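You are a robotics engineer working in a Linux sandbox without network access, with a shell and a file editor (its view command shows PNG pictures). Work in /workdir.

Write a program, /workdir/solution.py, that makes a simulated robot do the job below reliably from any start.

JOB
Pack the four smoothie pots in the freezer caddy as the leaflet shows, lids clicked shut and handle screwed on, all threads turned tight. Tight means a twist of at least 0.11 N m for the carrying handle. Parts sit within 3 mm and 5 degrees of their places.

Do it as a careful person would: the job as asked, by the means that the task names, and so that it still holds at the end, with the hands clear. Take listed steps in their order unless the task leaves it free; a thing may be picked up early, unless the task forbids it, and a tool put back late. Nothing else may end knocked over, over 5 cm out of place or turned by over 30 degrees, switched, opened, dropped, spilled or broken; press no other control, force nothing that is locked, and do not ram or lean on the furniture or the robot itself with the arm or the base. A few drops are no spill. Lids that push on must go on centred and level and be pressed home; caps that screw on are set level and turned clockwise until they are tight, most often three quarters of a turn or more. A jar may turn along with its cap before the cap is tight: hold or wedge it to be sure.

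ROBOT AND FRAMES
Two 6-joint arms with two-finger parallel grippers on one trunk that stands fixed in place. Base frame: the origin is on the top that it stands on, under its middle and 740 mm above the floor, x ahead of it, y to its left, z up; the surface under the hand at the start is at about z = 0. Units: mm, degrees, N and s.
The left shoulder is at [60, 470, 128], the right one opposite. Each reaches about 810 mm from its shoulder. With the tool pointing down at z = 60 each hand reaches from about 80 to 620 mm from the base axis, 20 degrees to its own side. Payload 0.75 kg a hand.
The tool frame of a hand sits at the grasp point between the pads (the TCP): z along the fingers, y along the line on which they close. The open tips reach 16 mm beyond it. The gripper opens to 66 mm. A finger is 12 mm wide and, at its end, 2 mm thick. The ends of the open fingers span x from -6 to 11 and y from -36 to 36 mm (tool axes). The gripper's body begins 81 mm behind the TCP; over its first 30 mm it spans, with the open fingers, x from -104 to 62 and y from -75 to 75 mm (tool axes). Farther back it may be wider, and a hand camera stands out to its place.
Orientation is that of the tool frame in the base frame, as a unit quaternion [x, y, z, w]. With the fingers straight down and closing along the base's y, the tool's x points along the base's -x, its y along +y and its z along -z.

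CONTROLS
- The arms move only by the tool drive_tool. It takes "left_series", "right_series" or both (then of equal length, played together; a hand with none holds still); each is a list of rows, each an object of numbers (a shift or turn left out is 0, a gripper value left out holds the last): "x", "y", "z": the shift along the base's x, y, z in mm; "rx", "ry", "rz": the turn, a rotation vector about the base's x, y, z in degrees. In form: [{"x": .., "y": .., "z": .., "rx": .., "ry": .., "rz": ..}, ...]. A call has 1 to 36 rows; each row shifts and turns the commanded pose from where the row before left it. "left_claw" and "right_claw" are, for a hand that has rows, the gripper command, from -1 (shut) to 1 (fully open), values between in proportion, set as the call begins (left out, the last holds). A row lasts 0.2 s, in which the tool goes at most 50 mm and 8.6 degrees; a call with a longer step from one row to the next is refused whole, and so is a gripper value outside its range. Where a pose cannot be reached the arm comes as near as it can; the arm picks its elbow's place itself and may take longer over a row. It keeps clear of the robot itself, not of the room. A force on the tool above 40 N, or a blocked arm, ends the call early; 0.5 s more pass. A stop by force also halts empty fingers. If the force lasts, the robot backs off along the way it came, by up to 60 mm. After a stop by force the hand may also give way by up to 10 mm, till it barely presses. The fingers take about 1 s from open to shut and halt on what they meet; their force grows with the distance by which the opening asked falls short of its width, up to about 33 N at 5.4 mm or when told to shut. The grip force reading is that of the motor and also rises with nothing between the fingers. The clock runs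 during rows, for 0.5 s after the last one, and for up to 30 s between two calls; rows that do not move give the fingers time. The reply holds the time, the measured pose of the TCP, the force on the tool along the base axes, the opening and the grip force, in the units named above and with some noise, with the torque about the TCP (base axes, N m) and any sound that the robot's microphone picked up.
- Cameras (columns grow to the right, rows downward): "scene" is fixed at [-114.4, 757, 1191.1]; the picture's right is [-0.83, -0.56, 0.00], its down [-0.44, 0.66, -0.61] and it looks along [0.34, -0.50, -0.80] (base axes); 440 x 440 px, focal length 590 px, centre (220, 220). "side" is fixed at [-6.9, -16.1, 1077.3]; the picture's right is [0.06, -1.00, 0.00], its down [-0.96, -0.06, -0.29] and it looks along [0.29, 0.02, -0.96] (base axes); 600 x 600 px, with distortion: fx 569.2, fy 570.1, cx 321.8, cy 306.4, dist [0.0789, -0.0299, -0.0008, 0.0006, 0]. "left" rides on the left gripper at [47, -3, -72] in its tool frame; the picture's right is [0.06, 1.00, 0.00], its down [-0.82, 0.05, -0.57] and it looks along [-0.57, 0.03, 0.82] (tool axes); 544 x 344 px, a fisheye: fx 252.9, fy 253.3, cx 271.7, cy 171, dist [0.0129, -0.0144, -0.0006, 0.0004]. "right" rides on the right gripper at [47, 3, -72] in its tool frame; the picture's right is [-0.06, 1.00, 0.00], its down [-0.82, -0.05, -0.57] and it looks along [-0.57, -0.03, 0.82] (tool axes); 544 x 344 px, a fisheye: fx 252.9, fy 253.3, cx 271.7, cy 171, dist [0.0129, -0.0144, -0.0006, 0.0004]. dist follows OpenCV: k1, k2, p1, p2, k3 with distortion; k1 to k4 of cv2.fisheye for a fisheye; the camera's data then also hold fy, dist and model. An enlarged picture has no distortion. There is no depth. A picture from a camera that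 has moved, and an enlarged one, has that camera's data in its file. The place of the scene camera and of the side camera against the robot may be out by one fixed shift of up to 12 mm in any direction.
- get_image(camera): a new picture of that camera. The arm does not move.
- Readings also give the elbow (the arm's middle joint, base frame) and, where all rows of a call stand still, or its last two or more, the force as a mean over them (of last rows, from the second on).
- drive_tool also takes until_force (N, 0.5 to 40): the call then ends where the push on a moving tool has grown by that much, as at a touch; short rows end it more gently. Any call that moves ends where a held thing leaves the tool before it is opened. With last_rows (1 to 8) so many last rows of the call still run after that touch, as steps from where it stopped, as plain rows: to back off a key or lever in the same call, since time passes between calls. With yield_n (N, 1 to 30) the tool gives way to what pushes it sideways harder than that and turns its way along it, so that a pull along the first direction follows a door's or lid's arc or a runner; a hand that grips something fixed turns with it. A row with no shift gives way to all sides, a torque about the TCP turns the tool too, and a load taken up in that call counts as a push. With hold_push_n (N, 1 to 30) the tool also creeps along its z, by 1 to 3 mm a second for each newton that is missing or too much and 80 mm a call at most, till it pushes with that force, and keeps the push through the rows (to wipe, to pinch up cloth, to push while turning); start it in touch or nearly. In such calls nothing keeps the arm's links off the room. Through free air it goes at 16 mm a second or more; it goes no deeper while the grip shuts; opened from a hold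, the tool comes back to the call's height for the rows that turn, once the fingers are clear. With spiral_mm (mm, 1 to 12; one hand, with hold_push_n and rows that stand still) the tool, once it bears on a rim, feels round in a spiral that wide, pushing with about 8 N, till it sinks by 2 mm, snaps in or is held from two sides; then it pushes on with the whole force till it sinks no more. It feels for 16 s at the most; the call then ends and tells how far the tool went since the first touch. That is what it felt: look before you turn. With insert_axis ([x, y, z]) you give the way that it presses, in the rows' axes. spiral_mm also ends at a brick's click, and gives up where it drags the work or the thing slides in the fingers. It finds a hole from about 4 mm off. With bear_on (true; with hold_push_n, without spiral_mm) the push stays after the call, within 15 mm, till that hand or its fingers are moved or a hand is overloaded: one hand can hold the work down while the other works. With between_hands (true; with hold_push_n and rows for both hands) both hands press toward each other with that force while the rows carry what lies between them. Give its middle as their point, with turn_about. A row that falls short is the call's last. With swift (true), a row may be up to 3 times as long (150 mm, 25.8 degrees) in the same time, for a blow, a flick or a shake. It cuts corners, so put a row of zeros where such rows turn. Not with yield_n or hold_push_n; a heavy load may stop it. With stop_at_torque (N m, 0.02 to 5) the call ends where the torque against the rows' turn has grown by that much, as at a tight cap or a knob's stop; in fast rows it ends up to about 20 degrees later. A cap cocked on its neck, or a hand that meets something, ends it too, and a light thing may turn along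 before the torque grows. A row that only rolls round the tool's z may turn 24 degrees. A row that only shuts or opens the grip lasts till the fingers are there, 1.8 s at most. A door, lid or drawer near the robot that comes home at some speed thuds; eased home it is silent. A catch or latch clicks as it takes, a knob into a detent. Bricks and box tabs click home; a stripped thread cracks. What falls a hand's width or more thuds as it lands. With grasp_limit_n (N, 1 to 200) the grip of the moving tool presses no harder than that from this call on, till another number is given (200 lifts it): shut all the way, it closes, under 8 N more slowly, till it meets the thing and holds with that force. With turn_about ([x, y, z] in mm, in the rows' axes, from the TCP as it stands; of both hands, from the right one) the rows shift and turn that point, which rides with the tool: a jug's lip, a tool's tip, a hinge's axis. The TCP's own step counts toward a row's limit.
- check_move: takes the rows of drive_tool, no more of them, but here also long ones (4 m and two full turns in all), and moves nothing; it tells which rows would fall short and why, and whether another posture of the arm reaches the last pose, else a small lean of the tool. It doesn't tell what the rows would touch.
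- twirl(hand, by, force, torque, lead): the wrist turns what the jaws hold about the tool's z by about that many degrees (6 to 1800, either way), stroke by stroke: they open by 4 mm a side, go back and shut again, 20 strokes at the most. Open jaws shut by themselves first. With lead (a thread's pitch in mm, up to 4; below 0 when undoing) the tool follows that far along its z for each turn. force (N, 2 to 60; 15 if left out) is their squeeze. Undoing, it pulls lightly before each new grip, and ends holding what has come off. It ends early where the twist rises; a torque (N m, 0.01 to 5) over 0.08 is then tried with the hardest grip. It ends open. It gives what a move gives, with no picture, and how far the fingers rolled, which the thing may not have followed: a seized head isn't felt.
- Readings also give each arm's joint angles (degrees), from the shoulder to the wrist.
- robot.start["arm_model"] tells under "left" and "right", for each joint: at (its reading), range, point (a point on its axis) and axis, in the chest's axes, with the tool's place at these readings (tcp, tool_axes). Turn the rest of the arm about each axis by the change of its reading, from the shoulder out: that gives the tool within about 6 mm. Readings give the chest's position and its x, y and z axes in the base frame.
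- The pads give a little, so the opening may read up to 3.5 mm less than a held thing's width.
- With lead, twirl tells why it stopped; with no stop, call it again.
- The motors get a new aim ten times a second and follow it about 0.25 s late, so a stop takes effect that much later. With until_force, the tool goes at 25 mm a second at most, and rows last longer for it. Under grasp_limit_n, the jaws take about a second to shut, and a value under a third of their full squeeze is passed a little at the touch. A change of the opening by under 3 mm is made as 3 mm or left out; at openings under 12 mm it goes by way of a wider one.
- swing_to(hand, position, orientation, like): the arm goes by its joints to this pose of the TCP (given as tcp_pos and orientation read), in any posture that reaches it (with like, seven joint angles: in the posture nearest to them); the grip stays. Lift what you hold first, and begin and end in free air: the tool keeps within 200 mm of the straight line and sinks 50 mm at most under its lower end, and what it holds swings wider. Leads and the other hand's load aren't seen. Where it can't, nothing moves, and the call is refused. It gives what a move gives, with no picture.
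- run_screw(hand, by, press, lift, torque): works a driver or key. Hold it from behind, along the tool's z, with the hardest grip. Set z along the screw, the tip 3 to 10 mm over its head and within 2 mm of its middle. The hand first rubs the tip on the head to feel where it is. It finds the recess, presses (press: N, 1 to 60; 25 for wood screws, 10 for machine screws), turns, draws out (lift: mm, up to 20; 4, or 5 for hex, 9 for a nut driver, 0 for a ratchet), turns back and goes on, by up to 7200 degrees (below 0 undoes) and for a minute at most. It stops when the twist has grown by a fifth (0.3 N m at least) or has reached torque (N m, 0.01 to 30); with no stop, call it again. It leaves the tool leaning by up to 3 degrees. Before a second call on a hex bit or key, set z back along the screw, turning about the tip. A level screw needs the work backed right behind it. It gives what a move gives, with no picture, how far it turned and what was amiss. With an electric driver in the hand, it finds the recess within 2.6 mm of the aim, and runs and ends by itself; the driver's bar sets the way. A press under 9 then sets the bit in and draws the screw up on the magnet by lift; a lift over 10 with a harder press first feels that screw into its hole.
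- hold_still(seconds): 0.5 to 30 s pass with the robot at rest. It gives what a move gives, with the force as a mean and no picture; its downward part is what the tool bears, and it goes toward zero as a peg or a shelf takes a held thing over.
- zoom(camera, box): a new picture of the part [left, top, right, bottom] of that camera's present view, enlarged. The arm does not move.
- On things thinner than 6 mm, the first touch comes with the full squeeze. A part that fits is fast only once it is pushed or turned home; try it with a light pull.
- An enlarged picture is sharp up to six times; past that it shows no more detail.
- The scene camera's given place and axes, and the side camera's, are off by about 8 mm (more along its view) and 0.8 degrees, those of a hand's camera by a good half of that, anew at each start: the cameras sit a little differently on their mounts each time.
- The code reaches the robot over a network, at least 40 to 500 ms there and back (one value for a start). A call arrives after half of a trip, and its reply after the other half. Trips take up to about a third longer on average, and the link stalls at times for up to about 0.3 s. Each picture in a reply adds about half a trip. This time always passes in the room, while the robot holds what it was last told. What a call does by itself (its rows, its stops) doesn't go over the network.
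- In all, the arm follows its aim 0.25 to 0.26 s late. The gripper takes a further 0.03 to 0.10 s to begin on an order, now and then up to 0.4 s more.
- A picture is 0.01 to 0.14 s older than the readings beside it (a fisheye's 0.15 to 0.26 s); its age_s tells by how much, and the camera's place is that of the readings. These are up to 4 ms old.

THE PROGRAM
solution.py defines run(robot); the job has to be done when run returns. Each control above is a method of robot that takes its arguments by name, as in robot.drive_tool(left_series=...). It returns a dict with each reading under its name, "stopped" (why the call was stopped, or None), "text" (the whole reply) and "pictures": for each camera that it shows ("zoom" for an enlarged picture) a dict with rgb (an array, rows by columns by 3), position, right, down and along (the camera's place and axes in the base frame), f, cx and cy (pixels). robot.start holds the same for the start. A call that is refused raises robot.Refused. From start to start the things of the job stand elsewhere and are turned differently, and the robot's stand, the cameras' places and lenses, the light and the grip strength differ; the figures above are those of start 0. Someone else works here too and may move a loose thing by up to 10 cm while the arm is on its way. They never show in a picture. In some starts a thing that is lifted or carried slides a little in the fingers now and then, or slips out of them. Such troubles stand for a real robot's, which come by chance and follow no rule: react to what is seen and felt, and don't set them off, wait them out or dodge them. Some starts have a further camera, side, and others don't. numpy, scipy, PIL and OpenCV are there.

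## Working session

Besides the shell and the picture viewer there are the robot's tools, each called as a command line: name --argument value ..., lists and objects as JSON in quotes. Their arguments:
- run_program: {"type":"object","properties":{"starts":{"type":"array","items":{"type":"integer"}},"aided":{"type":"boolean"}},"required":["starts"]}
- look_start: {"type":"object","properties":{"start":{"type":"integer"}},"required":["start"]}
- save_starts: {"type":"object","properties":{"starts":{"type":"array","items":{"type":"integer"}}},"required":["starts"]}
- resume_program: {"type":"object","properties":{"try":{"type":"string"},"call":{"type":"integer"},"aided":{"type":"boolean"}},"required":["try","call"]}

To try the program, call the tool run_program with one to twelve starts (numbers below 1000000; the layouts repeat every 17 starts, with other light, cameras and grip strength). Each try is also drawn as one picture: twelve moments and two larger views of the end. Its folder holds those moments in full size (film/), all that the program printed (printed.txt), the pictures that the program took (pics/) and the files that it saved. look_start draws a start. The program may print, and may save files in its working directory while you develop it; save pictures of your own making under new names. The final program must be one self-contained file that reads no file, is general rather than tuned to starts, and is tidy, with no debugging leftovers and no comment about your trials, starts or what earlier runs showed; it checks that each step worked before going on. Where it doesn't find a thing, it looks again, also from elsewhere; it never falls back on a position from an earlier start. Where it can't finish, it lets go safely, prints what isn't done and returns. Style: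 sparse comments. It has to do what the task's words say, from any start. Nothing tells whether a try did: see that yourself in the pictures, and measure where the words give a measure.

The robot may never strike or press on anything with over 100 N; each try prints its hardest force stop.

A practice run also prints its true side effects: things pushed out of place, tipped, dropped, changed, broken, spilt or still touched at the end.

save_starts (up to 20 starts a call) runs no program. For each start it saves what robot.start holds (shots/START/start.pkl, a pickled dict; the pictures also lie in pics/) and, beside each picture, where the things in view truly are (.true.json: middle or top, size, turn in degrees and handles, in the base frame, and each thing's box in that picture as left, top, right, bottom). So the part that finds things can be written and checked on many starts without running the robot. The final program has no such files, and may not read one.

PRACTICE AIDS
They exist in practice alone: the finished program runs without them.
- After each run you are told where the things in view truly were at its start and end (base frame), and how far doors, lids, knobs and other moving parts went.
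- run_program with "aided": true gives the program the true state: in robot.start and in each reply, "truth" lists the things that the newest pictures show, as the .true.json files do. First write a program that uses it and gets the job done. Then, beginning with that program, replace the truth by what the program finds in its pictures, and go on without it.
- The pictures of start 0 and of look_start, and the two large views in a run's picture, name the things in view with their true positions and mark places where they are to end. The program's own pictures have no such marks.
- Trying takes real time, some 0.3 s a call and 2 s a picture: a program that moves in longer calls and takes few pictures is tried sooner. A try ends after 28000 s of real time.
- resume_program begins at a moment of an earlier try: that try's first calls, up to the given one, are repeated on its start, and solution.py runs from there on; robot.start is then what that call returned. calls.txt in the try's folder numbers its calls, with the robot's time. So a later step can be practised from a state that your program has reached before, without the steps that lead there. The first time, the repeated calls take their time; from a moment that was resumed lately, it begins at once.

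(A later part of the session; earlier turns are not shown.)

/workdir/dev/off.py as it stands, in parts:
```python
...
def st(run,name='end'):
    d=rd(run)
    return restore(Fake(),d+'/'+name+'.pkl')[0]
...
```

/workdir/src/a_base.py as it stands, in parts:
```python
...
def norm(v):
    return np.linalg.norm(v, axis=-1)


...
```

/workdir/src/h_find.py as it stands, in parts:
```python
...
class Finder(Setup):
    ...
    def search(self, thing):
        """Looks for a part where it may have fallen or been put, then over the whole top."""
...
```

```bash
cd /workdir && python - <<'EOF'
import numpy as np,glob
np.set_printoptions(precision=1,suppress=True,linewidth=200)
L=[l.split() for l in open('runs/044_start113/trace.txt')]
for l in L[-42:-8]:
    v=np.array(l[1:],float); print(l[0],'q',v[18:24],'head',v[24:30].astype(int),'F',v[30:33])
A=np.array([[float(x) for x in l.split()[1:]] for f in glob.glob('runs/04[14]_*/trace.txt') for l in open(f)])
F=np.linalg.norm(A[:,30:33],axis=1); e=A[:,20]
for lo in range(10,90,5):
    m=(e>=lo)&(e<lo+5)
    if m.any(): print(lo,m.sum(),np.percentile(F[m],[50,90,99,100]))
EOF
grep -h "passed its limit" -B3 runs/044_start108/out.txt runs/044_start110/out.txt | cut -c1-200; grep -h "above" runs/04[14]_*/out.txt | awk '{print $3}' | sort -n | head -40 | tr '\n' ' '
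```

```text
l q [51.4 17.5 90.4 -7.8 64.7 42.5] head [ 1  1  1 -1 -1  1] F [-4.9  5.5 -5.1]
l q [ 53.8  41.5  53.1 -15.1 105.4 -33.8] head [ 1  1 -1 -1  1 -1] F [ 3.7 -6.3  0.3]
l q [ 53.8  41.5  56.5 -15.1 102.  -33.7] head [ 0  1  1  0 -1  0] F [-0.3  2.2 -1.3]
l q [ 53.9  41.5  56.4 -15.1 102.  -33.7] head [ 1  0  0  0 -1  0] F [-3.6  4.6 -3.5]
l q [ 53.9  42.9  58.9 -14.8  98.2 -32.1] head [ 0  1  1  1 -1  1] F [  6.9 -10.2   1. ]
l q [ 53.9  43.1  58.9 -14.8  98.2 -32.1] head [0 1 0 0 0 0] F [-3.5  4.  -2. ]
l q [ 53.9  41.9  55.2 -15.  102.9 -33.4] head [ 0 -1 -1 -1  1 -1] F [  8.7 -10.9   1.1]
l q [ 53.9  41.4  45.3 -16.  113.1 -36.1] head [ 0  1 -1 -1  1 -1] F [-16.9  22.1  -9.1]
l q [ 54.9  48.9  33.3   9.4  71.4 156.9] head [ 1  1  1  1 -1  1] F [ 12.4 -16.5   1.6]
l q [ 55.1  52.7  33.8   9.4  70.2 156.4] head [ 1  1 -1  1 -1 -1] F [-15.2  18.5  -6.2]
l q [ 55.   53.3  33.8   9.5  70.3 156.3] head [-1  1  0  0  0  0] F [-11.7  16.   -5.1]
l q [ 55.   53.3  34.4   9.5  69.6 156.2] head [ 1  0  0  0 -1  0] F [-11.4  15.6  -7.9]
l q [ 55.   53.3  34.9   9.5  69.1 156.1] head [ 0 -1  0  0  0  0] F [ 20.6 -28.7   3.4]
l q [ 55.   52.9  35.8   9.6  68.6 156. ] head [ 0 -1  0  0  1  0] F [ 2.5 -3.1 -5.1]
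l q [ 55.   52.4  36.5   9.5  68.2 156. ] head [ 0 -1  0  0  0  0] F [ 17.8 -25.8   2.9]
l q [ 55.1  50.3  30.    8.8  73.8 157.1] head [ 0 -1 -1 -1  1  1] F [-4.9  7.5 -5.5]
l q [ 55.   43.7  29.5   9.6  74.3 157.2] head [ 0 -1 -1  1  1  1] F [ 15.4 -22.7  11. ]
l q [ 53.8  41.2  53.9 -15.1 104.6 -33.6] head [-1 -1  1 -1  1 -1] F [ 15.5 -21.9   0.1]
l q [ 53.9  42.   56.  -14.7 102.3 -33. ] head [ 1  1  1  1 -1  1] F [-1.6  1.9 -2.2]
l q [ 53.5  41.5  60.5 -13.7  96.5 -32.1] head [-1 -1  1  1 -1  1] F [ 1.4 -2.1 -2.8]
l q [ 53.5  41.9  60.4 -13.7  96.5 -32.1] head [0 1 0 0 0 0] F [  6.4 -10.3   0. ]
l q [ 53.5  41.   59.  -13.8  98.5 -32.6] head [ 0 -1 -1 -1  1 -1] F [ 12.4 -16.4   3.4]
l q [ 53.5  39.8  55.9 -14.  102.4 -33.6] head [ 0 -1 -1 -1  1 -1] F [ 4.2 -3.2  0.9]
l q [59.1 22.1 66.5 -1.3 76.5  1.5] head [ 1 -1  1  1 -1  1] F [  9.8 -15.3   8.3]
l q [ 44.9  16.3  81.9   0.9  78.6 -36.8] head [-1 -1  1  1  1 -1] F [ 1.  -1.5 -1.2]
l q [51.5 17.5 90.2 -7.8 65.1 42.5] head [ 1  1  1 -1 -1  1] F [ 3.9 -6.4  0.6]
l q [ 47.9  10.2 103.2  -1.7  42.6   2. ] head [-1 -1  1  1 -1 -1] F [ 4.  -3.9 -0.9]
l q [ 47.9  11.4 105.3  -1.7  39.5   2.3] head [ 0  1  1  0 -1  0] F [ 0.8 -0.5 -1.9]
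l q [ 47.9  14.  107.4  -1.8  34.9   2.2] head [ 0  1  1  1 -1 -1] F [-2.   0.2 -3. ]
l q [ 47.9  14.2 107.4  -1.8  34.5   2.2] head [ 0  1  0  0 -1  0] F [ 2.8 -3.1  0. ]
l q [ 48.   11.5 104.8  -1.9  39.9   2.3] head [ 0 -1 -1  1  1 -1] F [ 6.7 -7.5  2. ]
l q [ 47.9   8.1 100.5  -1.9  47.8   2.3] head [ 0 -1 -1  1  1 -1] F [ -0.8   1.2 -10.7]
l q [ 55.4  47.4  35.3   8.4  69.4 -23. ] head [ 1  1 -1  1  1 -1] F [ 11.8 -18.2   6.6]
l q [ 55.7  54.2  31.9   7.7  70.7 -22.5] head [ 1  1 -1 -1  1  1] F [ 17.8 -25.    4.7]
25 11 [20.7 31.  31.9 31.9]
30 99 [20.7 29.9 33.  35.5]
35 138 [19.7 30.2 33.8 34.1]
40 428 [15.  24.5 30.1 32.2]
45 944 [13.1 22.2 27.7 31.1]
50 1612 [10.8 20.6 24.9 29.3]
55 1712 [ 9.2 18.7 24.  26.8]
60 1439 [ 8.6 17.3 22.5 26.1]
65 614 [ 7.7 15.4 21.9 25.2]
70 254 [ 7.  15.2 21.2 22. ]
75 714 [ 5.7 13.1 20.4 21.4]
80 561 [ 5.4 11.3 16.9 18.7]
85 622 [ 5.  10.8 14.9 18.8]
 708 === STEP 15 that lid clicked shut t=1167 real 1272
 712   press 8 [0.33 0.22 0.13] [  8.7 -13.2  15.4] []
 713   press 13 [-0.35  0.97  0.07] [ 14.1 -18.7  21.7] []
 714    text drive_tool ['heard: snap', 'stopped in row 6 (left hand): the force on the tool passed its limit at 40 N (the readings are from after the stop); the commanded pose is now the measured one
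 714 TROUBLE the left arm was stopped: stopped in row 6 (left hand): the force on the tool passed its limit at 40 N (the readings are from after the stop); the commanded pose is now the measured one
--
 755   inspect lid 0.88 [221.78 486.64   4.81] tilt 1.5 #147
 755 plan lid direct 9.23338333640718 ('left', 24) relay 8.725007521866425 ('left', -24, array([210.  , 105.  ,   6.15]), np.float64(0.00011459665254114654))
 759   above 0.93 [0.28 0.74 0.67 0.   0.09 0.  ] #148
 762    text drive_tool ['stopped in row 3 (left hand): the force on the tool passed its limit at 40 N (the readings are from after the stop); the commanded pose is now the measured one']
 762 TROUBLE the left arm was stopped: stopped in row 3 (left hand): the force on the tool passed its limit at 40 N (the readings are from after the stop); the commanded pose is now the measured one
0.0 0.0 0.0 0.0 0.14 0.32 0.62 0.63 0.63 0.63 0.63 0.64 0.65 0.65 0.66 0.66 0.66 0.66 0.66 0.66 0.67 0.67 0.67 0.68 0.68 0.69 0.69 0.69 0.7 0.72 0.72 0.72 0.73 0.74 0.75 0.75 0.76 0.76 0.77 0.77 
```

```bash
cd /workdir && awk '$1>=744 && $1<=786' runs/044_start106/out.txt | grep -v "caddy " | cut -c1-130; cat > dev/nud.py <<'EOF'
import sys,glob,re,numpy as np
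np.set_printoptions(precision=1,suppress=True,linewidth=200)
def arr(s): return np.array(re.findall(r'[-\d.]+(?:e[-+]\d+)?',s),float)
for pat in sys.argv[1:]:
  for f in sorted(glob.glob('/workdir/runs/%s_*/out.txt'%pat)):
    prev=None; n=None; ex=''
    for l in open(f):
        if 'STEP' in l: prev=n=None
        if ' nudge ' in l: n=l; ex=''
        if ' beside ' in l: ex='gap %.1f dz %.1f'%(float(l.split()[2]),arr(l.split('[')[1])[2])
        if ' stack ' in l:
            w=float(l.split()[2]); s=arr(l.split('[')[1])
            if n is not None:
                d=s-prev; sh=arr(n.split('[')[1].split(']')[0])[:2]; u=sh/np.linalg.norm(sh); R=np.array([u,[-u[1],u[0]]])
                z=arr(n.split('z [')[1])
                print(f.split('/')[3][-7:],n.split()[2][:6].ljust(6),'top ' if 'on top' in n else 'side','want %.1f'%np.linalg.norm(sh),'got',R@d[-2:],'block',R@d[2:4],'roll %.0f'%-np.degrees(np.arcsin(z[:2]@u)),'worst %.1f>%.1f'%(pw,w),ex)
            prev=s; pw=w; n=None
EOF
python dev/nud.py 041 044
```

```text
 744   reference 0.62 [ 0.02 -0.04  0.04 -0.   -0.   -0.  ] #136
 748   in hand 0.6 w 30.1 [ 0.01 -0.05  0.03  0.   -0.   -0.  ] #137
 748   load at [-0.65 -0.63 25.46] TRUE [-0.42 -1.34 26.  ]
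 754   in hand 0.63 w 30.1 [ 0.04 -0.11  0.04  0.   -0.   -0.  ] #138
 754   load at [ 1.03  1.9  11.46] TRUE [ 1.37  1.79 12.  ]
 756   in hand 0.65 w 30.1 [ 0.03 -0.1   0.04  0.   -0.   -0.  ] #139
 756   load at [-0.8   0.07 11.33] TRUE [-0.49 -0.34 12.  ]
 756   lined up [ 0.62 -0.2  -1.14  0.25 -0.47  0.08] [53.55 36.48 59.38 -0.73 76.91  0.95]
 760   in hand 0.69 w 30.1 [ 0.05 -0.11  0.03  0.   -0.   -0.  ] #140
 760   load at [ 0.05  0.81 -0.55] TRUE [-0.56  0.65 -0.01]
 768   in hand 0.69 w 30.1 [ 0.05 -0.1   0.04  0.   -0.   -0.  ] #141
 768   load at [-0.2  0.9  0.8] TRUE [-0.56  0.65  0.99]
 772   in hand 0.68 w 30.1 [ 0.06 -0.12  0.04  0.   -0.   -0.  ] #142
 772   load at [0.64 0.72 0.83] TRUE [0.44 0.72 0.99]
 776   in hand 0.68 w 30.1 [ 0.05 -0.1   0.03  0.   -0.   -0.  ] #143
 776   load at [-0.37  0.74  0.1 ] TRUE [-0.56  0.65 -0.01]
 779   in hand 0.69 w 30.1 [ 0.06 -0.12  0.04  0.   -0.   -0.  ] #144
 779   load at [-0.26  0.68  0.24] TRUE [-0.56  0.65  0.99]
 779   lined up [ 0.19 -0.66 -0.24 -0.12 -0.01 -0.9 ] [53.5  36.76 62.56 -0.62 72.86 -0.14]
 786   under blueberry block 0.76 [-1.91  0.92]
 786   under pot 0.3 [-0.49  0.28]
 786   seated kiwi 0.62 [-3.45  1.94  0.13] tilt 0.1 yaw -0.5 right 8 TRUE [-3.62  1.44 -0.3 ] #145
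 786   stack 4.6 [ 0.28 -0.03 -1.91  0.92 -3.79  2.19]
 786   nudge kiwi [ 1.88 -1.26  0.  ] side 5.9 right 16 -1 1 z [-0.26  0.17 -0.95]
start51 bluebe top  want 3.7 got [3.6 0.3] block [3.6 0.3] roll -0 worst 3.8>0.6 
start52 carrot top  want 2.4 got [2.3 0.7] block [2.3 0.7] roll -0 worst 2.8>0.8 
start52 banana top  want 1.2 got [ 2.1 -1.6] block [ 2.  -0.9] roll -0 worst 2.6>2.2 
start52 strawb side want 7.3 got [5.4 0.2] block [3.6 0.1] roll 12 worst 7.4>5.5 gap -0.3 dz 0.1
start52 strawb side want 5.5 got [ 5.3 -0. ] block [ 0. -0.] roll -0 worst 5.5>3.8 gap 1.8 dz -0.2
start52 strawb top  want 3.4 got [3.2 1.3] block [2.8 1. ] roll -0 worst 3.8>1.5 
start53 banana top  want 1.8 got [ 2.5 -0. ] block [2. 0.] roll -0 worst 2.4>0.9 
start53 strawb side want 3.9 got [2.8 0.6] block [ 0. -0.] roll -0 worst 4.4>1.5 gap 1.3 dz 0.1
start54 carrot top  want 2.5 got [3.1 0.1] block [3.1 0.1] roll -0 worst 2.7>0.5 
start54 bluebe top  want 2.0 got [1.1 0.2] block [1.1 0.2] roll -0 worst 2.4>1.3 
start54 strawb side want 3.3 got [4.  0.3] block [0. 0.] roll -0 worst 4.7>1.3 gap 1.7 dz -0.4
start55 bluebe top  want 2.3 got [2.2 0.3] block [2.2 0.3] roll -0 worst 2.6>0.8 
start56 carrot top  want 2.7 got [ 2.6 -0.3] block [ 2.6 -0.3] roll -0 worst 2.9>0.9 
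start56 raspbe top  want 3.1 got [ 0.  -0.3] block [ 0.  -0.3] roll -0 worst 3.2>3.2 
start56 raspbe top  want 3.1 got [2. 1.] block [2. 1.] roll -0 worst 3.2>1.8 
start56 strawb side want 2.4 got [1.8 0.2] block [1.6 0. ] roll -0 worst 2.7>4.2 gap 2.0 dz -0.4
start56 strawb side want 2.2 got [ 1.3 -0.3] block [-0.  0.] roll -0 worst 4.2>4.2 gap 1.5 dz 0.1
start56 strawb top  want 3.7 got [2.6 0.9] block [2.9 0.4] roll -0 worst 4.2>1.5 
start56 kiwi   side want 2.4 got [ 3.9 -0.3] block [ 1.6 -0. ] roll 12 worst 2.4>2.9 gap -1.6 dz -0.3
start56 kiwi   top  want 2.5 got [1.6 0.3] block [1.6 0.4] roll -0 worst 2.9>1.3 
start57 spinac top  want 2.0 got [ 1.6 -0.3] block [ 1.6 -0.3] roll -0 worst 2.1>0.9 
start57 raspbe top  want 1.5 got [ 0.6 -0.4] block [ 0.6 -0.4] roll -0 worst 2.0>1.4 
start57 strawb side want 4.0 got [3.4 0.2] block [ 0.7 -0.1] roll -0 worst 4.0>2.1 gap 3.7 dz 0.8
start58 carrot top  want 2.5 got [ 1.3 -0.5] block [ 1.3 -0.5] roll -0 worst 2.9>1.6 
start59 raspbe top  want 2.4 got [2.  0.9] block [2.  0.9] roll -0 worst 2.5>1.3 
start60 bluebe top  want 3.3 got [3.1 1.3] block [3.1 1.3] roll -0 worst 3.4>1.3 
start60 mango  side want 2.6 got [ 2.7 -0.1] block [ 2.6 -0.1] roll 6 worst 3.2>2.7 gap 1.0 dz 0.6
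start60 mango  side want 2.5 got [2.8 0.1] block [0.9 0. ] roll -0 worst 2.7>3.6 gap 1.1 dz 0.2
start60 mango  top  want 3.1 got [ 2.7 -1. ] block [2.6 0. ] roll -0 worst 3.6>1.2 
start60 strawb side want 3.0 got [ 2.7 -0.5] block [-0.  -0.1] roll -0 worst 3.5>1.1 gap 2.5 dz 0.4
start61 spinac top  want 3.3 got [ 4. -0.] block [ 4. -0.] roll -0 worst 3.5>0.7 
start61 bluebe top  want 3.6 got [ 3.3 -0.1] block [ 3.3 -0.1] roll -0 worst 3.7>1.0 
start61 strawb side want 2.9 got [2. 0.] block [ 0.1 -0. ] roll -0 worst 2.9>0.9 gap 0.7 dz -0.2
start62 raspbe top  want 3.9 got [ 3.9 -0.2] block [ 3.9 -0.2] roll -0 worst 4.1>0.4 
start62 kiwi   top  want 1.2 got [2.1 0.5] block [1.8 0.2] roll -0 worst 2.4>1.8 
tart103 strawb side want 2.1 got [ 1.  -0.1] block [0. 0.] roll -0 worst 2.4>1.4 gap 1.8 dz -0.3
tart104 strawb side want 1.9 got [2.4 0.4] block [-0.  0.] roll -0 worst 2.2>1.0 gap 2.6 dz 0.2
tart104 kiwi   side want 2.2 got [ 4.4 -0.3] block [ 1.8 -0.3] roll 12 worst 2.3>2.8 gap -1.8 dz -1.4
tart104 kiwi   top  want 2.2 got [ 1.8 -0.5] block [ 1.9 -0.3] roll -0 worst 2.8>1.2 
tart105 strawb side want 5.2 got [4.5 0.2] block [ 0.7 -0. ] roll 6 worst 6.2>1.7 gap 0.9 dz 0.1
tart105 kiwi   side want 2.4 got [ 3.6 -0. ] block [ 2.3 -0. ] roll 12 worst 2.4>2.7 gap -1.0 dz -0.5
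tart105 kiwi   top  want 2.1 got [1.1 0.7] block [1.3 0.4] roll -0 worst 2.7>1.5 
tart106 carrot top  want 3.4 got [3.4 0.1] block [3.4 0.1] roll -0 worst 3.8>0.4 
tart106 raspbe top  want 3.1 got [2.2 0. ] block [2.2 0. ] roll -0 worst 3.3>1.1 
tart106 bluebe top  want 2.8 got [1.3 0.1] block [1.3 0.1] roll -0 worst 2.8>1.8 
tart106 banana side want 2.7 got [ 2.1 -0.1] block [0.9 0. ] roll 12 worst 3.1>1.5 gap 0.7 dz 0.3
tart106 kiwi   side want 2.3 got [-0.6  0.9] block [-0.1  0.7] roll 18 worst 4.6>5.2 gap 0.9 dz 2.3
tart106 kiwi   side want 2.8 got [-1.1  0.4] block [-0.4  0.5] roll 18 worst 5.2>6.1 gap -0.5 dz 2.0
tart106 kiwi   side want 3.5 got [-0.5  0.5] block [0.3 0.6] roll 18 worst 6.1>6.7 gap -0.1 dz 1.3
tart106 kiwi   side want 4.3 got [1.5 0.8] block [1.9 0.9] roll 18 worst 6.7>5.5 gap -0.1 dz 2.1
tart106 kiwi   side want 4.7 got [-0.2  0.5] block [0.6 0.3] roll 18 worst 5.5>5.9 gap -0.1 dz 1.0
tart106 kiwi   side want 5.6 got [0.4 0.5] block [1.2 0.4] roll 18 worst 5.9>6.4 gap -0.4 dz 1.2
tart107 kiwi   side want 2.9 got [5.5 0.6] block [3.3 0.1] roll 12 worst 2.9>3.4 gap -2.5 dz -2.0
tart107 kiwi   top  want 2.9 got [2.4 0.1] block [2.4 0.3] roll -0 worst 3.4>1.1 
tart108 carrot top  want 3.1 got [ 2.6 -0. ] block [ 2.6 -0. ] roll -0 worst 3.2>1.5 
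tart109 spinac top  want 3.8 got [ 3.7 -0. ] block [ 3.7 -0. ] roll -0 worst 3.9>0.4 
tart109 bluebe top  want 1.6 got [ 2.4 -0.6] block [ 2.4 -0.6] roll -0 worst 2.0>1.3 
tart109 mango  top  want 1.3 got [ 0.5 -0.7] block [ 0.6 -0.1] roll -0 worst 2.6>2.4 
tart109 mango  side want 1.8 got [ 2.5 -0.1] block [ 0. -0.] roll -0 worst 2.4>1.7 gap 2.0 dz -0.6
tart109 strawb side want 2.1 got [ 2.1 -0.2] block [-0.  0.] roll -0 worst 2.1>0.8 gap 2.1 dz -0.1
tart110 bluebe top  want 2.4 got [ 1.3 -0.1] block [ 1.3 -0.1] roll -0 worst 2.5>1.8 
tart110 banana top  want 1.4 got [0.5 0.6] block [0.5 0.3] roll -0 worst 2.0>1.9 
tart111 bluebe top  want 2.8 got [2.5 0.4] block [2.5 0.4] roll -0 worst 2.9>0.8 
tart112 bluebe top  want 2.4 got [ 1.  -0.1] block [ 1.  -0.1] roll -0 worst 2.4>1.3 
tart112 mango  top  want 1.2 got [ 2.2 -2.1] block [ 1.6 -0.3] roll -0 worst 1.9>2.7 
tart112 mango  side want 2.0 got [ 2.7 -0.1] block [0.1 0. ] roll -0 worst 2.7>2.4 gap 1.7 dz -0.2
tart112 mango  top  want 1.4 got [0.6 0.1] block [0.8 0.1] roll -0 worst 2.4>1.9 
tart112 strawb side want 3.4 got [ 3.4 -0.4] block [ 0. -0.] roll -0 worst 3.4>1.4 gap 1.0 dz 0.2
tart114 carrot top  want 2.8 got [ 1.9 -0.2] block [ 1.9 -0.2] roll -0 worst 2.9>1.5 
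```

```bash
cd /workdir && awk '$1>=755 && $1<=790' runs/044_start110/out.txt | grep -v "caddy " | cut -c1-170; python - <<'EOF'
import numpy as np,glob,re
np.set_printoptions(precision=1,suppress=True,linewidth=200)
L=[l.split() for l in open('runs/044_start110/trace.txt')]
V=np.array([l[1:] for l in L],float)
i=np.flatnonzero(V[:,20]>148)
for k in i[:14]: print(L[k][0],k,'q',V[k,18:24],'F',V[k,30:33])
A=np.array([[float(x) for x in l.split()[1:]] for f in glob.glob('runs/04[14]_*/trace.txt') for l in open(f)])
F=np.linalg.norm(A[:,30:33],axis=1); e=A[:,20]
for lo in range(130,180,5):
    m=(e>=lo)&(e<lo+5)
    if m.any(): print(lo,m.sum(),np.percentile(F[m],[50,90,99,100]))
for f in sorted(glob.glob('runs/04[14]_*/out.txt')):
    low={}
    for l in open(f):
        if 'STEP' in l: st=' '.join(l.split()[3:5])
        if 'lined up' in l or 'gripped' in l:
            q=np.array(re.findall(r'[-\d.]+',l.split('[')[-1]),float)
            if q[2]<46: low[st+' '+l.split()[1][0]]=min(q[2],low.get(st+' '+l.split()[1][0],99))
    print(f[5:18],{k:round(v) for k,v in low.items()})
EOF
```

```text
 755   inspect lid 0.88 [221.78 486.64   4.81] tilt 1.5 #147
 755 plan lid direct 9.23338333640718 ('left', 24) relay 8.725007521866425 ('left', -24, array([210.  , 105.  ,   6.15]), np.float64(0.00011459665254114654))
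 759   above 0.93 [0.28 0.74 0.67 0.   0.09 0.  ] #148
 762    text drive_tool ['stopped in row 3 (left hand): the force on the tool passed its limit at 40 N (the readings are from after the stop); the commanded pose is now t
 762 TROUBLE the left arm was stopped: stopped in row 3 (left hand): the force on the tool passed its limit at 40 N (the readings are from after the stop); the commanded 
 772   inspect lid 0.91 [221.58 486.81   5.25] tilt 0.4 #149
 774   inspect lid 0.93 [221.71 486.79   5.1 ] tilt 0.7 #150
 774 plan lid direct 9.10251364392643 ('left', -24) relay 8.534025750895358 ('left', -24, array([210.  , 105.  ,   6.15]), np.float64(0.00011459665254114654))
 776   above 0.99 [-0.19 -0.38  0.16 -0.    0.    0.06] #151
 786   gripped [ 0.42 -0.21 -0.84  0.44 -0.73  0.28] w 58.6 [  0.5   -0.6  140.5   -5.49  65.8  -17.2 ]
 787   reference 0.93 [-0.02  0.03 -0.02  0.06 -0.28  0.01] #152
r 197 q [ 45.6 -14.8 148.1   1.6  29.4  -1.5] F [-0.7  2.2 -3. ]
l 426 q [ 35.8 -37.6 154.3  -4.2  46.9   2.9] F [0.6 2.8 1.1]
l 427 q [ 32.7 -24.7 148.9  -0.5  49.3  -6.9] F [-9.2  4.3 -4.3]
l 428 q [ 32.7 -21.8 150.6  -0.3  44.7  -7.5] F [-3.  -0.3  0. ]
l 429 q [ 32.6 -19.3 151.8  -0.4  40.9  -7.5] F [ 2.2 -0.6 -1.7]
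l 430 q [ 32.5 -18.6 151.8  -0.4  41.   -7.6] F [-1.   3.6 -3.6]
l 431 q [ 32.3 -24.  148.6  -0.   49.6  -8.2] F [ 0.5  0.2 -2.1]
130 278 [ 3.7  8.3 10.5 11.1]
135 234 [ 3.8  9.  10.9 12.1]
140 219 [ 4.4  9.9 11.3 23.4]
145 177 [ 4.   7.6 10.9 12.4]
150 71 [ 3.8  6.5 11.2 12.4]
155 5 [5.1 6.  6.3 6.3]
041_start51/o {'12 strawberry l': 44}
041_start52/o {'16 lid g': 44}
041_start53/o {'22 handle g': 32}
041_start54/o {'8 raspberry l': 45}
041_start55/o {'4 pot l': 43, '5 pot l': 43, '18 lid l': 45, '22 handle l': 41}Traceback (most recent call last):
  File "<stdin>", line 18, in <module>
IndexError: index 2 is out of bounds for axis 0 with size 1
```

```bash
cd /workdir && python - <<'EOF'
import numpy as np,glob,re
np.set_printoptions(precision=1,suppress=True,linewidth=200)
L=[l.split() for l in open('runs/044_start110/trace.txt')]
V=np.array([l[1:] for l in L],float)
i=np.flatnonzero((abs(V[:,18])<12)&(np.array([l[0] for l in L])=='l'))
for k in range(i[0]-1,i[0]+22): print(L[k][0],k,'goal',V[k,6:12],'q',V[k,18:24],'F',V[k,30:33])
for f in sorted(glob.glob('runs/04[14]_*/out.txt')):
    low={}
    for l in open(f):
        if 'STEP' in l: st=' '.join(l.split()[3:5])
        if (' lined up' in l or 'gripped' in l) and 'TROUBLE' not in l:
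            q=np.array(re.findall(r'[-\d.]+',l.split('[')[-1]),float)
            if q[2]<46: low[st+' '+l.split()[1][0]]=min(q[2],low.get(st+' '+l.split()[1][0],99))
    print(f[5:18],{k:round(v) for k,v in low.items()})
EOF
sed -n 755,772p runs/044_start110/calls.txt
```

```text
r 30 goal [ 28.1 -26.8 115.7   0.9  89.7   0.2] q [ 28.1 -27.1 115.7   0.9  89.7   0.2] F [1.9 0.3 1.7]
l 31 goal [ -0.4 -14.5 113.3  -0.1 100.7  -7.9] q [ -0.4 -14.4 113.2  -0.2 100.7  -8. ] F [ 2.6 -1.1  0.1]
l 32 goal [ 49.6 -14.5 113.3  -0.1 100.7  -7.9] q [ 49.6 -14.9 113.4  -0.1 100.7  -8.1] F [-1.4  3.  -3. ]
l 33 goal [ 99.6 -14.5 113.3  -0.1 100.7  -7.9] q [ 99.7 -14.4 113.5  -0.2 100.8  -8. ] F [ 2.2  5.5 -7. ]
l 34 goal [ 99.9 -17.2  91.8  -0.2 119.5  -7.9] q [ 99.7 -17.2  92.   -0.2 119.2  -7.9] F [  2.9  10.5 -11.4]
l 35 goal [ 82.9   7.9  64.5  15.5 118.6  46. ] q [ 83.    7.8  64.6  15.3 118.5  45.9] F [ -2.4  17.3 -13.8]
l 36 goal [83.   6.8 89.1 13.6 97.7 40.6] q [83.1  6.4 89.5 13.5 97.6 40.4] F [-1.7  6.3 -5. ]
l 37 goal [ 64.5  13.8  79.5  -0.2 106.2  -8.1] q [ 64.6  13.7  79.6  -0.2 106.1  -7.9] F [-2.1  2.1 -2.7]
l 38 goal [54.5 20.1 68.4 -0.2 95.1 -8. ] q [54.4 20.2 68.  -0.2 95.4 -8.1] F [ 2.8 -2.5  1.8]
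l 39 goal [ 29.5  18.3  63.7  -0.2 101.5  -8. ] q [ 29.4  18.5  63.6  -0.2 101.3  -8. ] F [ 4.9 -1.8  0. ]
l 40 goal [ 34.5  13.7  76.8  -0.2 109.   -8.1] q [ 34.3  13.7  76.3  -0.3 109.1  -8.3] F [ 17.1 -11.3   4.4]
l 41 goal [ 34.5  13.8  79.5  -0.2 106.2  -8.1] q [ 34.4  13.8  79.   -0.2 106.6  -8.2] F [ 8.  -6.2  4.4]
l 42 goal [  4.5  13.8  79.5  -0.2 106.2  -8.1] q [  4.5  14.   79.8  -0.1 106.   -7.9] F [-7.1  0.3 -6. ]
l 43 goal [ 4.5 20.1 68.4 -0.2 95.1 -8. ] q [ 4.5 20.1 68.3 -0.3 95.2 -7.9] F [-13.3   1.2  -8.2]
l 44 goal [-17.    5.2  90.    2.2  83.  -47.9] q [-16.9   5.2  89.8   2.2  83.  -47.8] F [11.1  3.7  6.3]
l 45 goal [ 24.6 -12.  118.9   2.3  71.2 -46.9] q [ 24.4 -12.3 118.8   2.3  71.3 -47. ] F [ 3.8 -1.6  1.7]
l 46 goal [ 34.8   3.2 101.7   2.2  73.1 -46.1] q [ 34.8   3.  101.9   2.1  73.2 -46.1] F [-5.5  4.1 -3.4]
l 47 goal [ 15.   10.6  92.    2.2  75.5 -45.8] q [ 14.9  10.5  92.6   2.3  75.  -45.8] F [-1.8 -0.4 -2.6]
l 48 goal [ 27.2  17.2  82.4   2.1  78.4 -45.5] q [ 27.1  17.2  82.9   2.   78.3 -45.6] F [ 0.  -0.5 -1.5]
l 49 goal [ 34.7   2.9 101.9   2.2  73.3 -46.1] q [ 34.6   3.  102.    2.4  73.2 -46.6] F [ 1.3 -2.2  0.1]
l 50 goal [ 47.4  -4.4 115.5 -15.2  58.6  44.2] q [ 47.6  -4.3 115.6 -15.   58.5  44.2] F [ 0.5 -1.4 -1.5]
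l 51 goal [ 37.2  10.  100.3  -0.3  71.2  -7.9] q [ 37.2  10.  100.3  -0.2  71.2  -7.9] F [-3.   3.5 -2.9]
l 52 goal [ 37.3  11.1 102.4  -0.2  68.   -7.8] q [ 37.2  11.2 102.3  -0.3  67.9  -7.7] F [ 3.7 -2.4  1.4]
041_start51/o {'12 strawberry l': 44}
041_start52/o {'16 lid g': 44}
041_start53/o {'22 handle g': 32}
041_start54/o {'8 raspberry l': 45}
041_start55/o {'4 pot l': 43, '5 pot l': 43, '18 lid l': 45, '22 handle l': 41}
041_start56/o {}
041_start57/o {'6 spinach l': 41, '10 banana l': 44, '14 lid l': 45}
041_start58/o {'5 pot l': 43}
041_start59/o {'3 pot l': 46, '7 carrot l': 46, '16 lid l': 39}
041_start60/o {}
041_start61/o {}
041_start62/o {'5 pot l': 41, '20 lid l': 45}
044_start103/ {'3 pot l': 45, '16 lid g': 41}
044_start104/ {'5 pot l': 44, '13 kiwi l': 41, '22 handle g': 36}
044_start105/ {'8 raspberry l': 45, '11 mango l': 45}
044_start106/ {'4 pot l': 43, '5 pot l': 39, '18 lid l': 44, '22 handle l': 39}
044_start107/ {}
044_start108/ {'2 pot l': 45, '6 spinach l': 45, '10 banana l': 45}
044_start109/ {'5 pot l': 45, '6 spinach l': 39}
044_start110/ {'3 pot l': 45, '9 blueberry l': 42, '16 lid l': 44}
044_start111/ {}
044_start112/ {}
044_start113/ {}
044_start114/ {}
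755 1267.3 s zoom
756 1269.3 s drive_tool
757 1274.8 s drive_tool
758 1276.4 s drive_tool
759 1276.9 s zoom
760 1278.8 s drive_tool
761 1280.4 s drive_tool
762 1281.6 s drive_tool
763 1282.4 s drive_tool
764 1283.2 s drive_tool
765 1284.2 s drive_tool
766 1285.0 s swing_to
767 1287.2 s drive_tool
768 1288.3 s drive_tool
769 1295.2 s drive_tool
770 1295.7 s zoom
771 1299.5 s drive_tool
772 1300.1 s zoom
```

```bash
cd /workdir && python - <<'EOF'
import numpy as np,glob,re
np.set_printoptions(precision=1,suppress=True,linewidth=200)
L=[l.split() for l in open('runs/044_start110/trace.txt')]
V=np.array([l[1:] for l in L],float)
i=np.flatnonzero((abs(V[:,18])<3)&(np.array([l[0] for l in L])=='l')&(V[:,20]>125))
for k in range(i[0]-1,i[-1]+1): print(L[k][0],k,'goal',V[k,6:12],'q',V[k,18:24],'F',V[k,30:33])
EOF
cd dev && python - <<'EOF'
from off import *
J=st((44,110),'s18')
print(J.__class__, [ (t.kind.name,t.at.round()) for t in J.room.things if not t.well])
a=J.arms[0]
print(a.points.round(),a.limits)
EOF
sed -n 1,30p off.py
```

```text
l 469 goal [52.8 22.2 81.  -0.3 78.3 -7.9] q [52.8 22.3 81.  -0.3 78.5 -7.8] F [ 0.8 -0.7 -2.8]
l 470 goal [ -3.1 -32.5 140.1  -2.5  77.1 -39.2] q [ -3.  -32.7 139.9  -2.6  77.4 -39.3] F [3.8 0.8 1.1]
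l 471 goal [-12.4 -22.2 145.    3.2  64.1  19.5] q [-12.5 -22.3 145.1   3.2  64.3  19.4] F [-2.9  1.3 -0.1]
l 472 goal [-12.4 -24.  143.6   3.2  67.3  19.7] q [-12.5 -24.1 143.7   3.1  67.2  19.5] F [  2.   -0.2 -10.9]
l 473 goal [ -0.2 -11.9 136.5  -5.1  79.9 160.4] q [ -0.4 -12.1 136.6  -5.1  79.7 160. ] F [-11.8   1.1  -2.6]
l 474 goal [ -0.2  -7.5 139.3  -5.3  72.8 161.1] q [ -0.2  -7.7 139.2  -5.2  73.  161.1] F [ 0.2  0.5 -0.4]
l 475 goal [ -0.4  -4.5 140.6  -5.5  68.7 161.4] q [ -0.3  -4.6 140.6  -5.4  68.5 161.4] F [-0.8 -0.6 -2. ]
l 476 goal [ -0.4  -2.4 141.4  -5.6  65.7 161.7] q [ -0.5  -3.4 141.   -5.5  66.6 160.9] F [-0.7  1.3 23.4]
l 477 goal [ -0.6  -9.9 137.8  -5.2  76.1 158.5] q [ -0.7 -10.  138.   -5.2  75.8 158.4] F [-2.7 -1.4 -3.3]
l 478 goal [ -0.7 -15.6 133.1  -5.   86.2 157.4] q [ -0.7 -15.8 133.3  -5.   85.9 157.6] F [  0.1  -0.5 -10.6]
l 479 goal [51.7 18.1 71.3 -0.3 85.2 -7.9] q [51.8 18.2 71.4 -0.1 85.1 -7.6] F [-3.5  4.2 -4.4]
l 480 goal [ -3.6 -32.2 141.2  -2.5  75.7 -39.2] q [ -3.5 -32.  141.6  -2.4  74.9 -38.7] F [-0.4  0.1 -3.6]
l 481 goal [-12.4 -22.3 145.    3.2  64.2  19.5] q [-12.5 -22.2 145.    3.2  64.1  19.6] F [-3.8 -1.1 -2.7]
l 482 goal [  0.7  -6.4 138.6  -5.7  72.7 -17.9] q [  0.6  -6.2 138.6  -5.7  72.7 -18. ] F [ 1.5  1.  -1.6]
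l 483 goal [  0.8  -3.4 140.   -5.8  68.5 -17.3] q [  0.8  -3.6 140.   -6.   68.5 -17.1] F [-2.3 -0.9 -2.2]
l 484 goal [  0.8  -1.2 140.7  -5.9  65.6 -17. ] q [  0.8  -1.3 140.6  -5.8  65.8 -17. ] F [-0.8 -0.6 -0.1]
l 485 goal [  0.6  -0.6 140.6  -5.8  65.4 -17. ] q [  0.7  -1.1 140.6  -5.8  65.7 -17.8] F [-6.2 -2.3  8.6]
l 486 goal [  0.7  -0.6 140.6  -5.8  65.4 -17.8] q [  0.6  -0.8 140.5  -5.7  65.7 -18.5] F [-6.8 -1.2  3.5]
l 487 goal [  0.6  -0.6 140.5  -5.7  65.7 -16.9] q [  0.5  -0.5 140.5  -5.7  65.9 -17.7] F [ 3.3 -0.2  4.6]
l 488 goal [  0.5  -0.5 140.5  -5.7  65.5 -17.7] q [  0.5  -0.5 140.5  -5.7  65.8 -18.1] F [-2.8 -1.6  4.7]
l 489 goal [  0.5  -0.5 140.5  -5.7  65.5 -18.1] q [  0.5  -0.6 140.5  -5.7  65.7 -18.4] F [-3.3 -0.7  0.8]
l 490 goal [  0.5  -0.6 140.5  -5.7  65.7 -17. ] q [  0.5  -0.6 140.5  -5.7  65.8 -17.8] F [2.  2.5 3.1]
l 491 goal [  0.6  -5.8 138.5  -5.3  73.  -17.9] q [  0.6  -5.8 138.3  -5.3  73.3 -17.7] F [ 1.2  0.1 -0.9]
l 492 goal [  0.6 -15.2 130.6  -5.   90.4 -19.3] q [  0.6 -15.5 130.9  -5.1  90.4 -19.1] F [  1.1   0.3 -10.4]
<class 'core.Job'> [('handle', array([504., 530.,  14.])), ('lid', array([223., 486.,  12.])), ('lid', array([355., 408.,  12.]))]
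[[ 60. 470.  80.]
 [ 60. 470. 128.]
 [138. 402. 416.]
 [289. 272. 421.]
 [365. 206. 424.]
 [364. 207. 319.]] [[-175.  175.]
 [-104.   70.]
 [   2.  178.]
 [-175.  175.]
 [-105.  126.]
 [-175.  175.]]
import sys,os
sys.path.insert(0,'/workdir/dev'); os.makedirs('/tmp/off',exist_ok=True); os.chdir('/tmp/off')
from exp import *
class Fake:
    start=None; Refused=Exception
def st(run,name='end'):
    d=rd(run)
    return restore(Fake(),d+'/'+name+'.pkl')[0]
C.log=lambda *a,view=None,truth=None:print(*a)
def getv(run,n):
    d=rd(run)
    k,p,v=pickle.load(open(d+'/v/%03d.pkl'%n,'rb')); v['data']['rgb']=cv2.imread(d+'/v/%03d.png'%n)[...,::-1].copy()
    return k and KINDS[k],p,dv(C,v)
def lines(run): return open(rd(run)+'/out.txt').read().split('\n')
def show(run,ns,cols=4,scale=.5,out='/tmp/m.png'):
    d=rd(run)
    ims=[]
    for n in ns:
        im=cv2.imread(d+'/v/%03d.jpg'%n); s=int(640*scale); im=cv2.resize(im,(s,s*im.shape[0]//im.shape[1]),interpolation=cv2.INTER_AREA)
        c=np.zeros((s,s,3),np.uint8); c[:im.shape[0]]=im[:s]; cv2.putText(c,str(n),(2,14),0,.5,(0,255,255)); ims.append(c)
    ims+=[ims[0]*0]*(-len(ims)%cols)
    cv2.imwrite(out,np.vstack([np.hstack(ims[i:i+cols]) for i in range(0,len(ims),cols)]))
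def rd(run):
    if isinstance(run,tuple): return '/workdir/runs/%03d_start%d'%run
    return glob.glob('/workdir/runs/%03d_*'%run)[0]
def showm(items,cols=4,scale=.5,out='/tmp/m.png',ext='jpg'):
    ims=[]; s=int(640*scale)
    for run,n in items:
        im=cv2.imread(rd(run)+'/v/%03d.%s'%(n,ext)); im=cv2.resize(im,(s,s*im.shape[0]//im.shape[1]),interpolation=cv2.INTER_AREA)
        c=np.zeros((s,s,3),np.uint8); c[:im.shape[0]]=im[:s]; cv2.putText(c,'%s #%d'%(run,n),(2,14),0,.5,(0,255,255)); ims.append(c)
```

```bash
cd /workdir && python - <<'EOF'
import numpy as np,glob,re,collections
np.set_printoptions(precision=2,suppress=True,linewidth=200)
def arr(s): return np.array(re.findall(r'[-\d.]+(?:e[-+]\d+)?',s),float)
R=collections.defaultdict(list); F=collections.defaultdict(list)
for f in sorted(glob.glob('runs/044_*/out.txt')):
    mid={}
    for l in open(f):
        if ' seated ' in l and 'TRUE' in l:
            k=l.split()[2]; k='block' if 'block' in l else k
            m=arr(l.split('[')[1].split(']')[0]); t=arr(l.split('TRUE')[1].split(']')[0]); R[k].append(m-t)
        if ' MID ' in l or ' FIN ' in l:
            w=l.split(); v=np.array(w[4:8],float); tl=re.search(r"'tilt': ([\d.]+)",l).group(1)
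            if w[1]=='MID': mid[w[2],w[3]]=v
            elif (w[2],w[3]) in mid and 'caddy' not in w[2]: F[w[2]].append(v-mid[w[2],w[3]])
            if w[1]=='FIN' and '113' not in f and (np.hypot(*v[:2])>2.1 or float(tl)>0 or 'mango' in w[2] and abs(v[3])>2): print(f[9:18],w[2:8],tl)
for k,v in R.items(): v=np.array(v); print(k,len(v),'mean',v.mean(0),'sd',v.std(0),'max',abs(v).max(0))
for k,v in F.items(): v=np.array(v); print(k,len(v),'sd',v.std(0)[:3],'max',abs(v).max(0))
EOF
grep -h TROUBLE runs/044_*/out.txt | cut -c6-90 | sort | uniq -c | sort -rn
```

```text
start105/ ['frozen_raspberry_block', 'pink', '-1.8', '-1.21', '29.0', '-34.0'] 0
start105/ ['hulled_strawberry', 'pink', '-2.78', '-0.19', '54.0', '-22.0'] 0
start106/ ['banana_chunk', 'green', '1.68', '2.16', '52.0', '-2.0'] 0
start106/ ['frozen_blueberry_block', 'purple', '2.17', '0.11', '29.0', '-8.0'] 0
start106/ ['kiwi_chunk', 'purple', '-3.09', '3.76', '49.0', '-22.0'] 0
start110/ ['frozen_blueberry_block', 'purple', '1.0', '2.0', '29.0', '22.0'] 0
start112/ ['frozen_raspberry_block', 'pink', '1.54', '-1.69', '29.0', '-8.0'] 0
pot 45 mean [-0.01 -0.09 -0.14] sd [0.6  0.49 0.19] max [1.28 1.05 0.56]
block 54 mean [-0.04 -0.16  0.  ] sd [0.51 0.49 0.1 ] max [1.05 1.16 0.21]
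banana 13 mean [-0.2  -0.21  0.26] sd [0.4  0.46 0.05] max [0.75 0.95 0.33]
mango 16 mean [-0.21 -0.37 -0.19] sd [0.35 0.49 0.03] max [0.96 1.47 0.23]
strawberry 16 mean [-0.28  0.07 -0.4 ] sd [0.69 0.53 0.02] max [1.77 1.27 0.45]
kiwi 23 mean [ 0.08 -0.05  0.41] sd [0.43 0.43 0.03] max [0.92 0.82 0.47]
lid 33 mean [-0.07 -0.19  0.73] sd [0.45 0.57 0.2 ] max [0.92 1.33 1.22]
freezer_pot 44 sd [0.96 0.99 0.  ] max [2.77 2.2  0.   2.  ]
frozen_spinach_block 11 sd [0.82 0.86 0.  ] max [ 1.24  2.02  0.   89.  ]
banana_chunk 11 sd [0.82 1.03 0.  ] max [2.04 2.   0.   1.  ]
frozen_carrot_block 11 sd [0.64 1.06 0.  ] max [2.09 2.   0.   1.  ]
mango_cube 11 sd [0.84 0.92 0.  ] max [2.09 2.03 0.   2.  ]
frozen_raspberry_block 11 sd [0.69 0.95 0.  ] max [1.8 2.  0.  1. ]
hulled_strawberry 11 sd [0.9  0.98 0.  ] max [2.78 2.08 0.   1.  ]
frozen_blueberry_block 11 sd [1.17 1.06 0.  ] max [ 2.77  2.07  0.   89.  ]
kiwi_chunk 11 sd [1.31 0.87 0.  ] max [2.77 2.06 0.   1.  ]
pot_lid 13 sd [121.75 168.03   3.22] max [255.   319.04  69.    80.  ]
      3 TROUBLE the left arm was stopped: stopped in row 3 (left hand): the force on the tool
      2 TROUBLE the left arm was stopped: stopped in row 4 (left hand): the force on the tool
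      1 TROUBLE the right arm was stopped: stopped in row 3 (right hand): the held thing left
      1 TROUBLE the right arm was stopped: stopped in row 2 (right hand): the held thing left
      1 TROUBLE the raspberry block is no longer where it was
      1 TROUBLE the pot is not between the fingers
      1 TROUBLE the pot is no longer where it was
      1 TROUBLE the pot does not sit right in the fingers
      1 TROUBLE the left arm was stopped: stopped in row 6 (left hand): the force on the tool
      1 TROUBLE the left arm was stopped: stopped in row 2 (left hand): the force on the tool
      1 TROUBLE the carrot block is no longer where it was
      1 TROUBLE a pose is out of the left arm's reach
```

```bash
cd /workdir && python - <<'EOF'
import numpy as np,glob,re,collections
np.set_printoptions(precision=1,suppress=True,linewidth=200)
for f in sorted(glob.glob('runs/044_*/out.txt')):
    T={'MID':{},'FIN':{}}
    for l in open(f):
        if ' MID ' in l or ' FIN ' in l:
            w=l.split(); k='pot' if w[2]=='freezer_pot' else 'block' if 'block' in w[2] else 'x' if 'lid' in w[2] or 'caddy' in w[2] or 'handle' in w[2] else 'fruit'
            T[w[1]][w[3],k]=np.array(w[4:6],float)
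    if not T['MID']: continue
    print(f[14:17],' | '.join(w[:2]+' '+' '.join('%4.1f,%4.1f'%tuple(T['FIN'][w,k]-T['MID'][w,k]) for k in('pot','block','fruit')) for w in('green','orange','pink','purple')))
EOF
sed -n '/STEP 22/,$p' runs/044_start105/out.txt | grep -v "FIN\|in hand\|load at\|handle down" | cut -c1-140 | tail -32
```

```text
103 gr  0.0, 1.0  1.0,-0.0  0.0, 0.0 | or  1.0,-1.0 -0.0,-1.0  0.0, 0.0 | pi -0.0,-1.0 -0.0,-1.0  0.0, 0.0 | pu  2.0,-0.1  1.0,-0.0  2.0,-0.1
104 gr  0.2, 2.0  0.1, 1.0  0.2, 2.0 | or  0.1, 1.0  0.2, 2.0  0.1, 1.0 | pi -0.8, 2.1  0.2, 2.0 -0.8, 2.1 | pu  0.1, 1.0  0.2, 2.0  0.1, 1.0
105 gr -1.2,-0.2 -1.2,-0.2 -1.2,-0.2 | or -0.2,-0.8  0.8,-0.8  0.8,-0.8 | pi -1.8, 0.8 -1.8,-0.2 -2.8,-0.2 | pu -2.8,-0.7 -2.8,-1.8 -2.8,-0.7
106 gr -0.1, 1.0 -0.1, 1.0 -0.1, 1.0 | or  0.0, 0.0 -0.1, 1.0 -0.1, 1.0 | pi  0.0, 0.0  0.1,-1.0  0.0, 0.0 | pu -0.9,-2.1 -0.9,-2.1 -0.9,-2.1
107 gr -1.0,-1.0  0.0,-1.0 -2.0, 0.9 | or  0.0,-1.0  0.1,-2.0 -0.9,-2.0 | pi -1.0,-1.0  0.0, 0.0 -1.0, 1.0 | pu  0.0,-1.0  0.0,-1.0  0.0,-1.0
108 gr -0.1,-1.0 -0.1,-1.0  0.0, 0.0 | or  1.8,-2.2  0.9,-1.1  1.0,-0.1 | pi  0.9,-1.1 -0.1,-1.0  0.9,-1.1 | pu  0.9,-1.1  0.9,-1.1  1.1, 0.9
109 gr  1.1,-0.9  1.0, 0.1  1.1,-0.9 | or  2.1,-0.8  2.1,-0.8  2.1,-0.8 | pi -0.1, 1.0  0.9, 1.1 -0.1, 1.0 | pu  0.0, 0.0  1.0, 0.1  1.0, 0.1
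110 gr -1.0,-2.0 -1.0,-1.0 -1.0,-1.0 | or  0.0, 0.0  0.0,-1.0  1.0, 1.0 | pi  0.0,-1.0  0.0, 0.0 -1.0,-1.0 | pu  0.0,-1.0  0.0, 0.0  0.0, 0.0
111 gr  1.0,-1.0  1.0,-2.0 -0.0,-2.0 | or  1.0,-2.0  1.0,-1.0  0.0, 0.0 | pi -0.0,-1.0 -0.0,-1.0  0.0, 0.0 | pu -0.0,-1.0 -0.0,-1.0  0.0, 0.0
112 gr -0.9,-1.1 -1.0,-0.1 -1.0,-0.1 | or  0.1,-1.0  0.1,-1.0 -0.9,-1.1 | pi -0.9,-1.1 -0.9,-1.1 -0.9,-1.1 | pu -1.9,-1.2 -1.0,-0.1 -0.9,-1.1
114 gr  0.0, 0.0 -1.0, 0.0  0.0, 0.0 | or -0.0,-1.0 -0.0,-1.0  0.0, 0.0 | pi -1.0, 0.0 -1.0, 0.0 -1.0,-1.0 | pu -1.0,-1.0 -2.0,-1.0 -2.0,-1.0
 794   caddy 142 152 [ 0.37  0.09  0.02 -0.04  0.01 -0.02]
 796   caddy 120 128 [-0.41  0.05  0.16 -0.19 -0.12  0.  ]
 798   caddy 122 125 [ 0.02 -0.06  0.32 -0.13 -0.02 -0.01]
 798   lined up [ 0.36  0.21 -0.66 -0.51 -0.04  0.12] [56.53 32.92 56.63 -0.14 89.31 -1.63]
 803   caddy 118 125 [ 0.13 -0.13  0.28 -0.2  -0.1   0.  ]
 806   stroke True [  56.6    33.07   58.98   -0.4    86.7  -149.5 ] 0.07 [-8.  12.8 -1.5] 135.6259526353055
 812   caddy 191 223 [-0.19  0.48  0.36  0.18  0.15  0.04]
 812   seated handle 0.6 [0.1  0.18 2.35] tilt 0.1 yaw 0.0 left 0 #162
 812 === STEP 23 handle turned tight t=1474 real 1526
 816   caddy 124 132 [-0.16  0.24  0.16  0.07 -0.06 -0.  ]
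 816   handle 0.57 [ 0.13  0.16 89.14] #163
 823   stroke True [  56.56   31.59   61.32   -0.12   84.52 -149.6 ] 0.07 [ 0.9 -1.3  6.6] 136.56248638947508
 828   caddy 123 132 [-0.1  -0.02  0.1   0.   -0.07 -0.  ]
 828   handle 0.6 [ 0.24  0.14 88.4 ] #164
 835   stroke True [  56.62   31.53   61.91   -0.29   83.8  -149.3 ] 0.05 [ 2.2 -2.2  8.1] 134.0458214066986
 840   caddy 119 130 [-0.63  1.24  0.42  0.16  0.06 -0.  ]
 840   handle 0.58 [ 0.24  0.19 87.36] #165
 848   stroke True [  56.61   31.49   62.41   -0.2    83.71 -149.5 ] 0.05 [-1.2  1.4  4. ] 131.6998691230415
 853   caddy 122 131 [ 0.46 -0.53  0.06  0.02 -0.02  0.09]
 853   handle 0.6 [ 0.13 -0.03 86.07] #166
 858    text drive_tool ['stopped in row 12 (left hand): the torque grew by the amount asked; the commanded pose is now the measured one']
 858   stroke False [ 56.62  31.32  62.57  -0.49  83.26 108.2 ] -0.18 [ 4.3 -6.4  3.9] 132.3932910796161
 859   tighten 107.89999721135251 0.17 34.6
 860   tighten 105.89999712888992 0.19 34.6
 861   tighten 104.09999705868638 0.23 34.3
 862   tighten 101.89999697801939 0.25 34.3
 863   tighten 100.09999691619298 0.22 34.3
 864   tighten 97.89999616949949 0.25 34.3
 865   tighten 96.60000517469227 0.44 34.3
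 871   caddy 186 197 [ 0.45 -0.18  0.29  0.24  0.16  0.01]
 871   seated handle 0.62 [ 0.02  0.07 -0.72] tilt 0.2 yaw -0.0 left 0 #167
 877 end []
```

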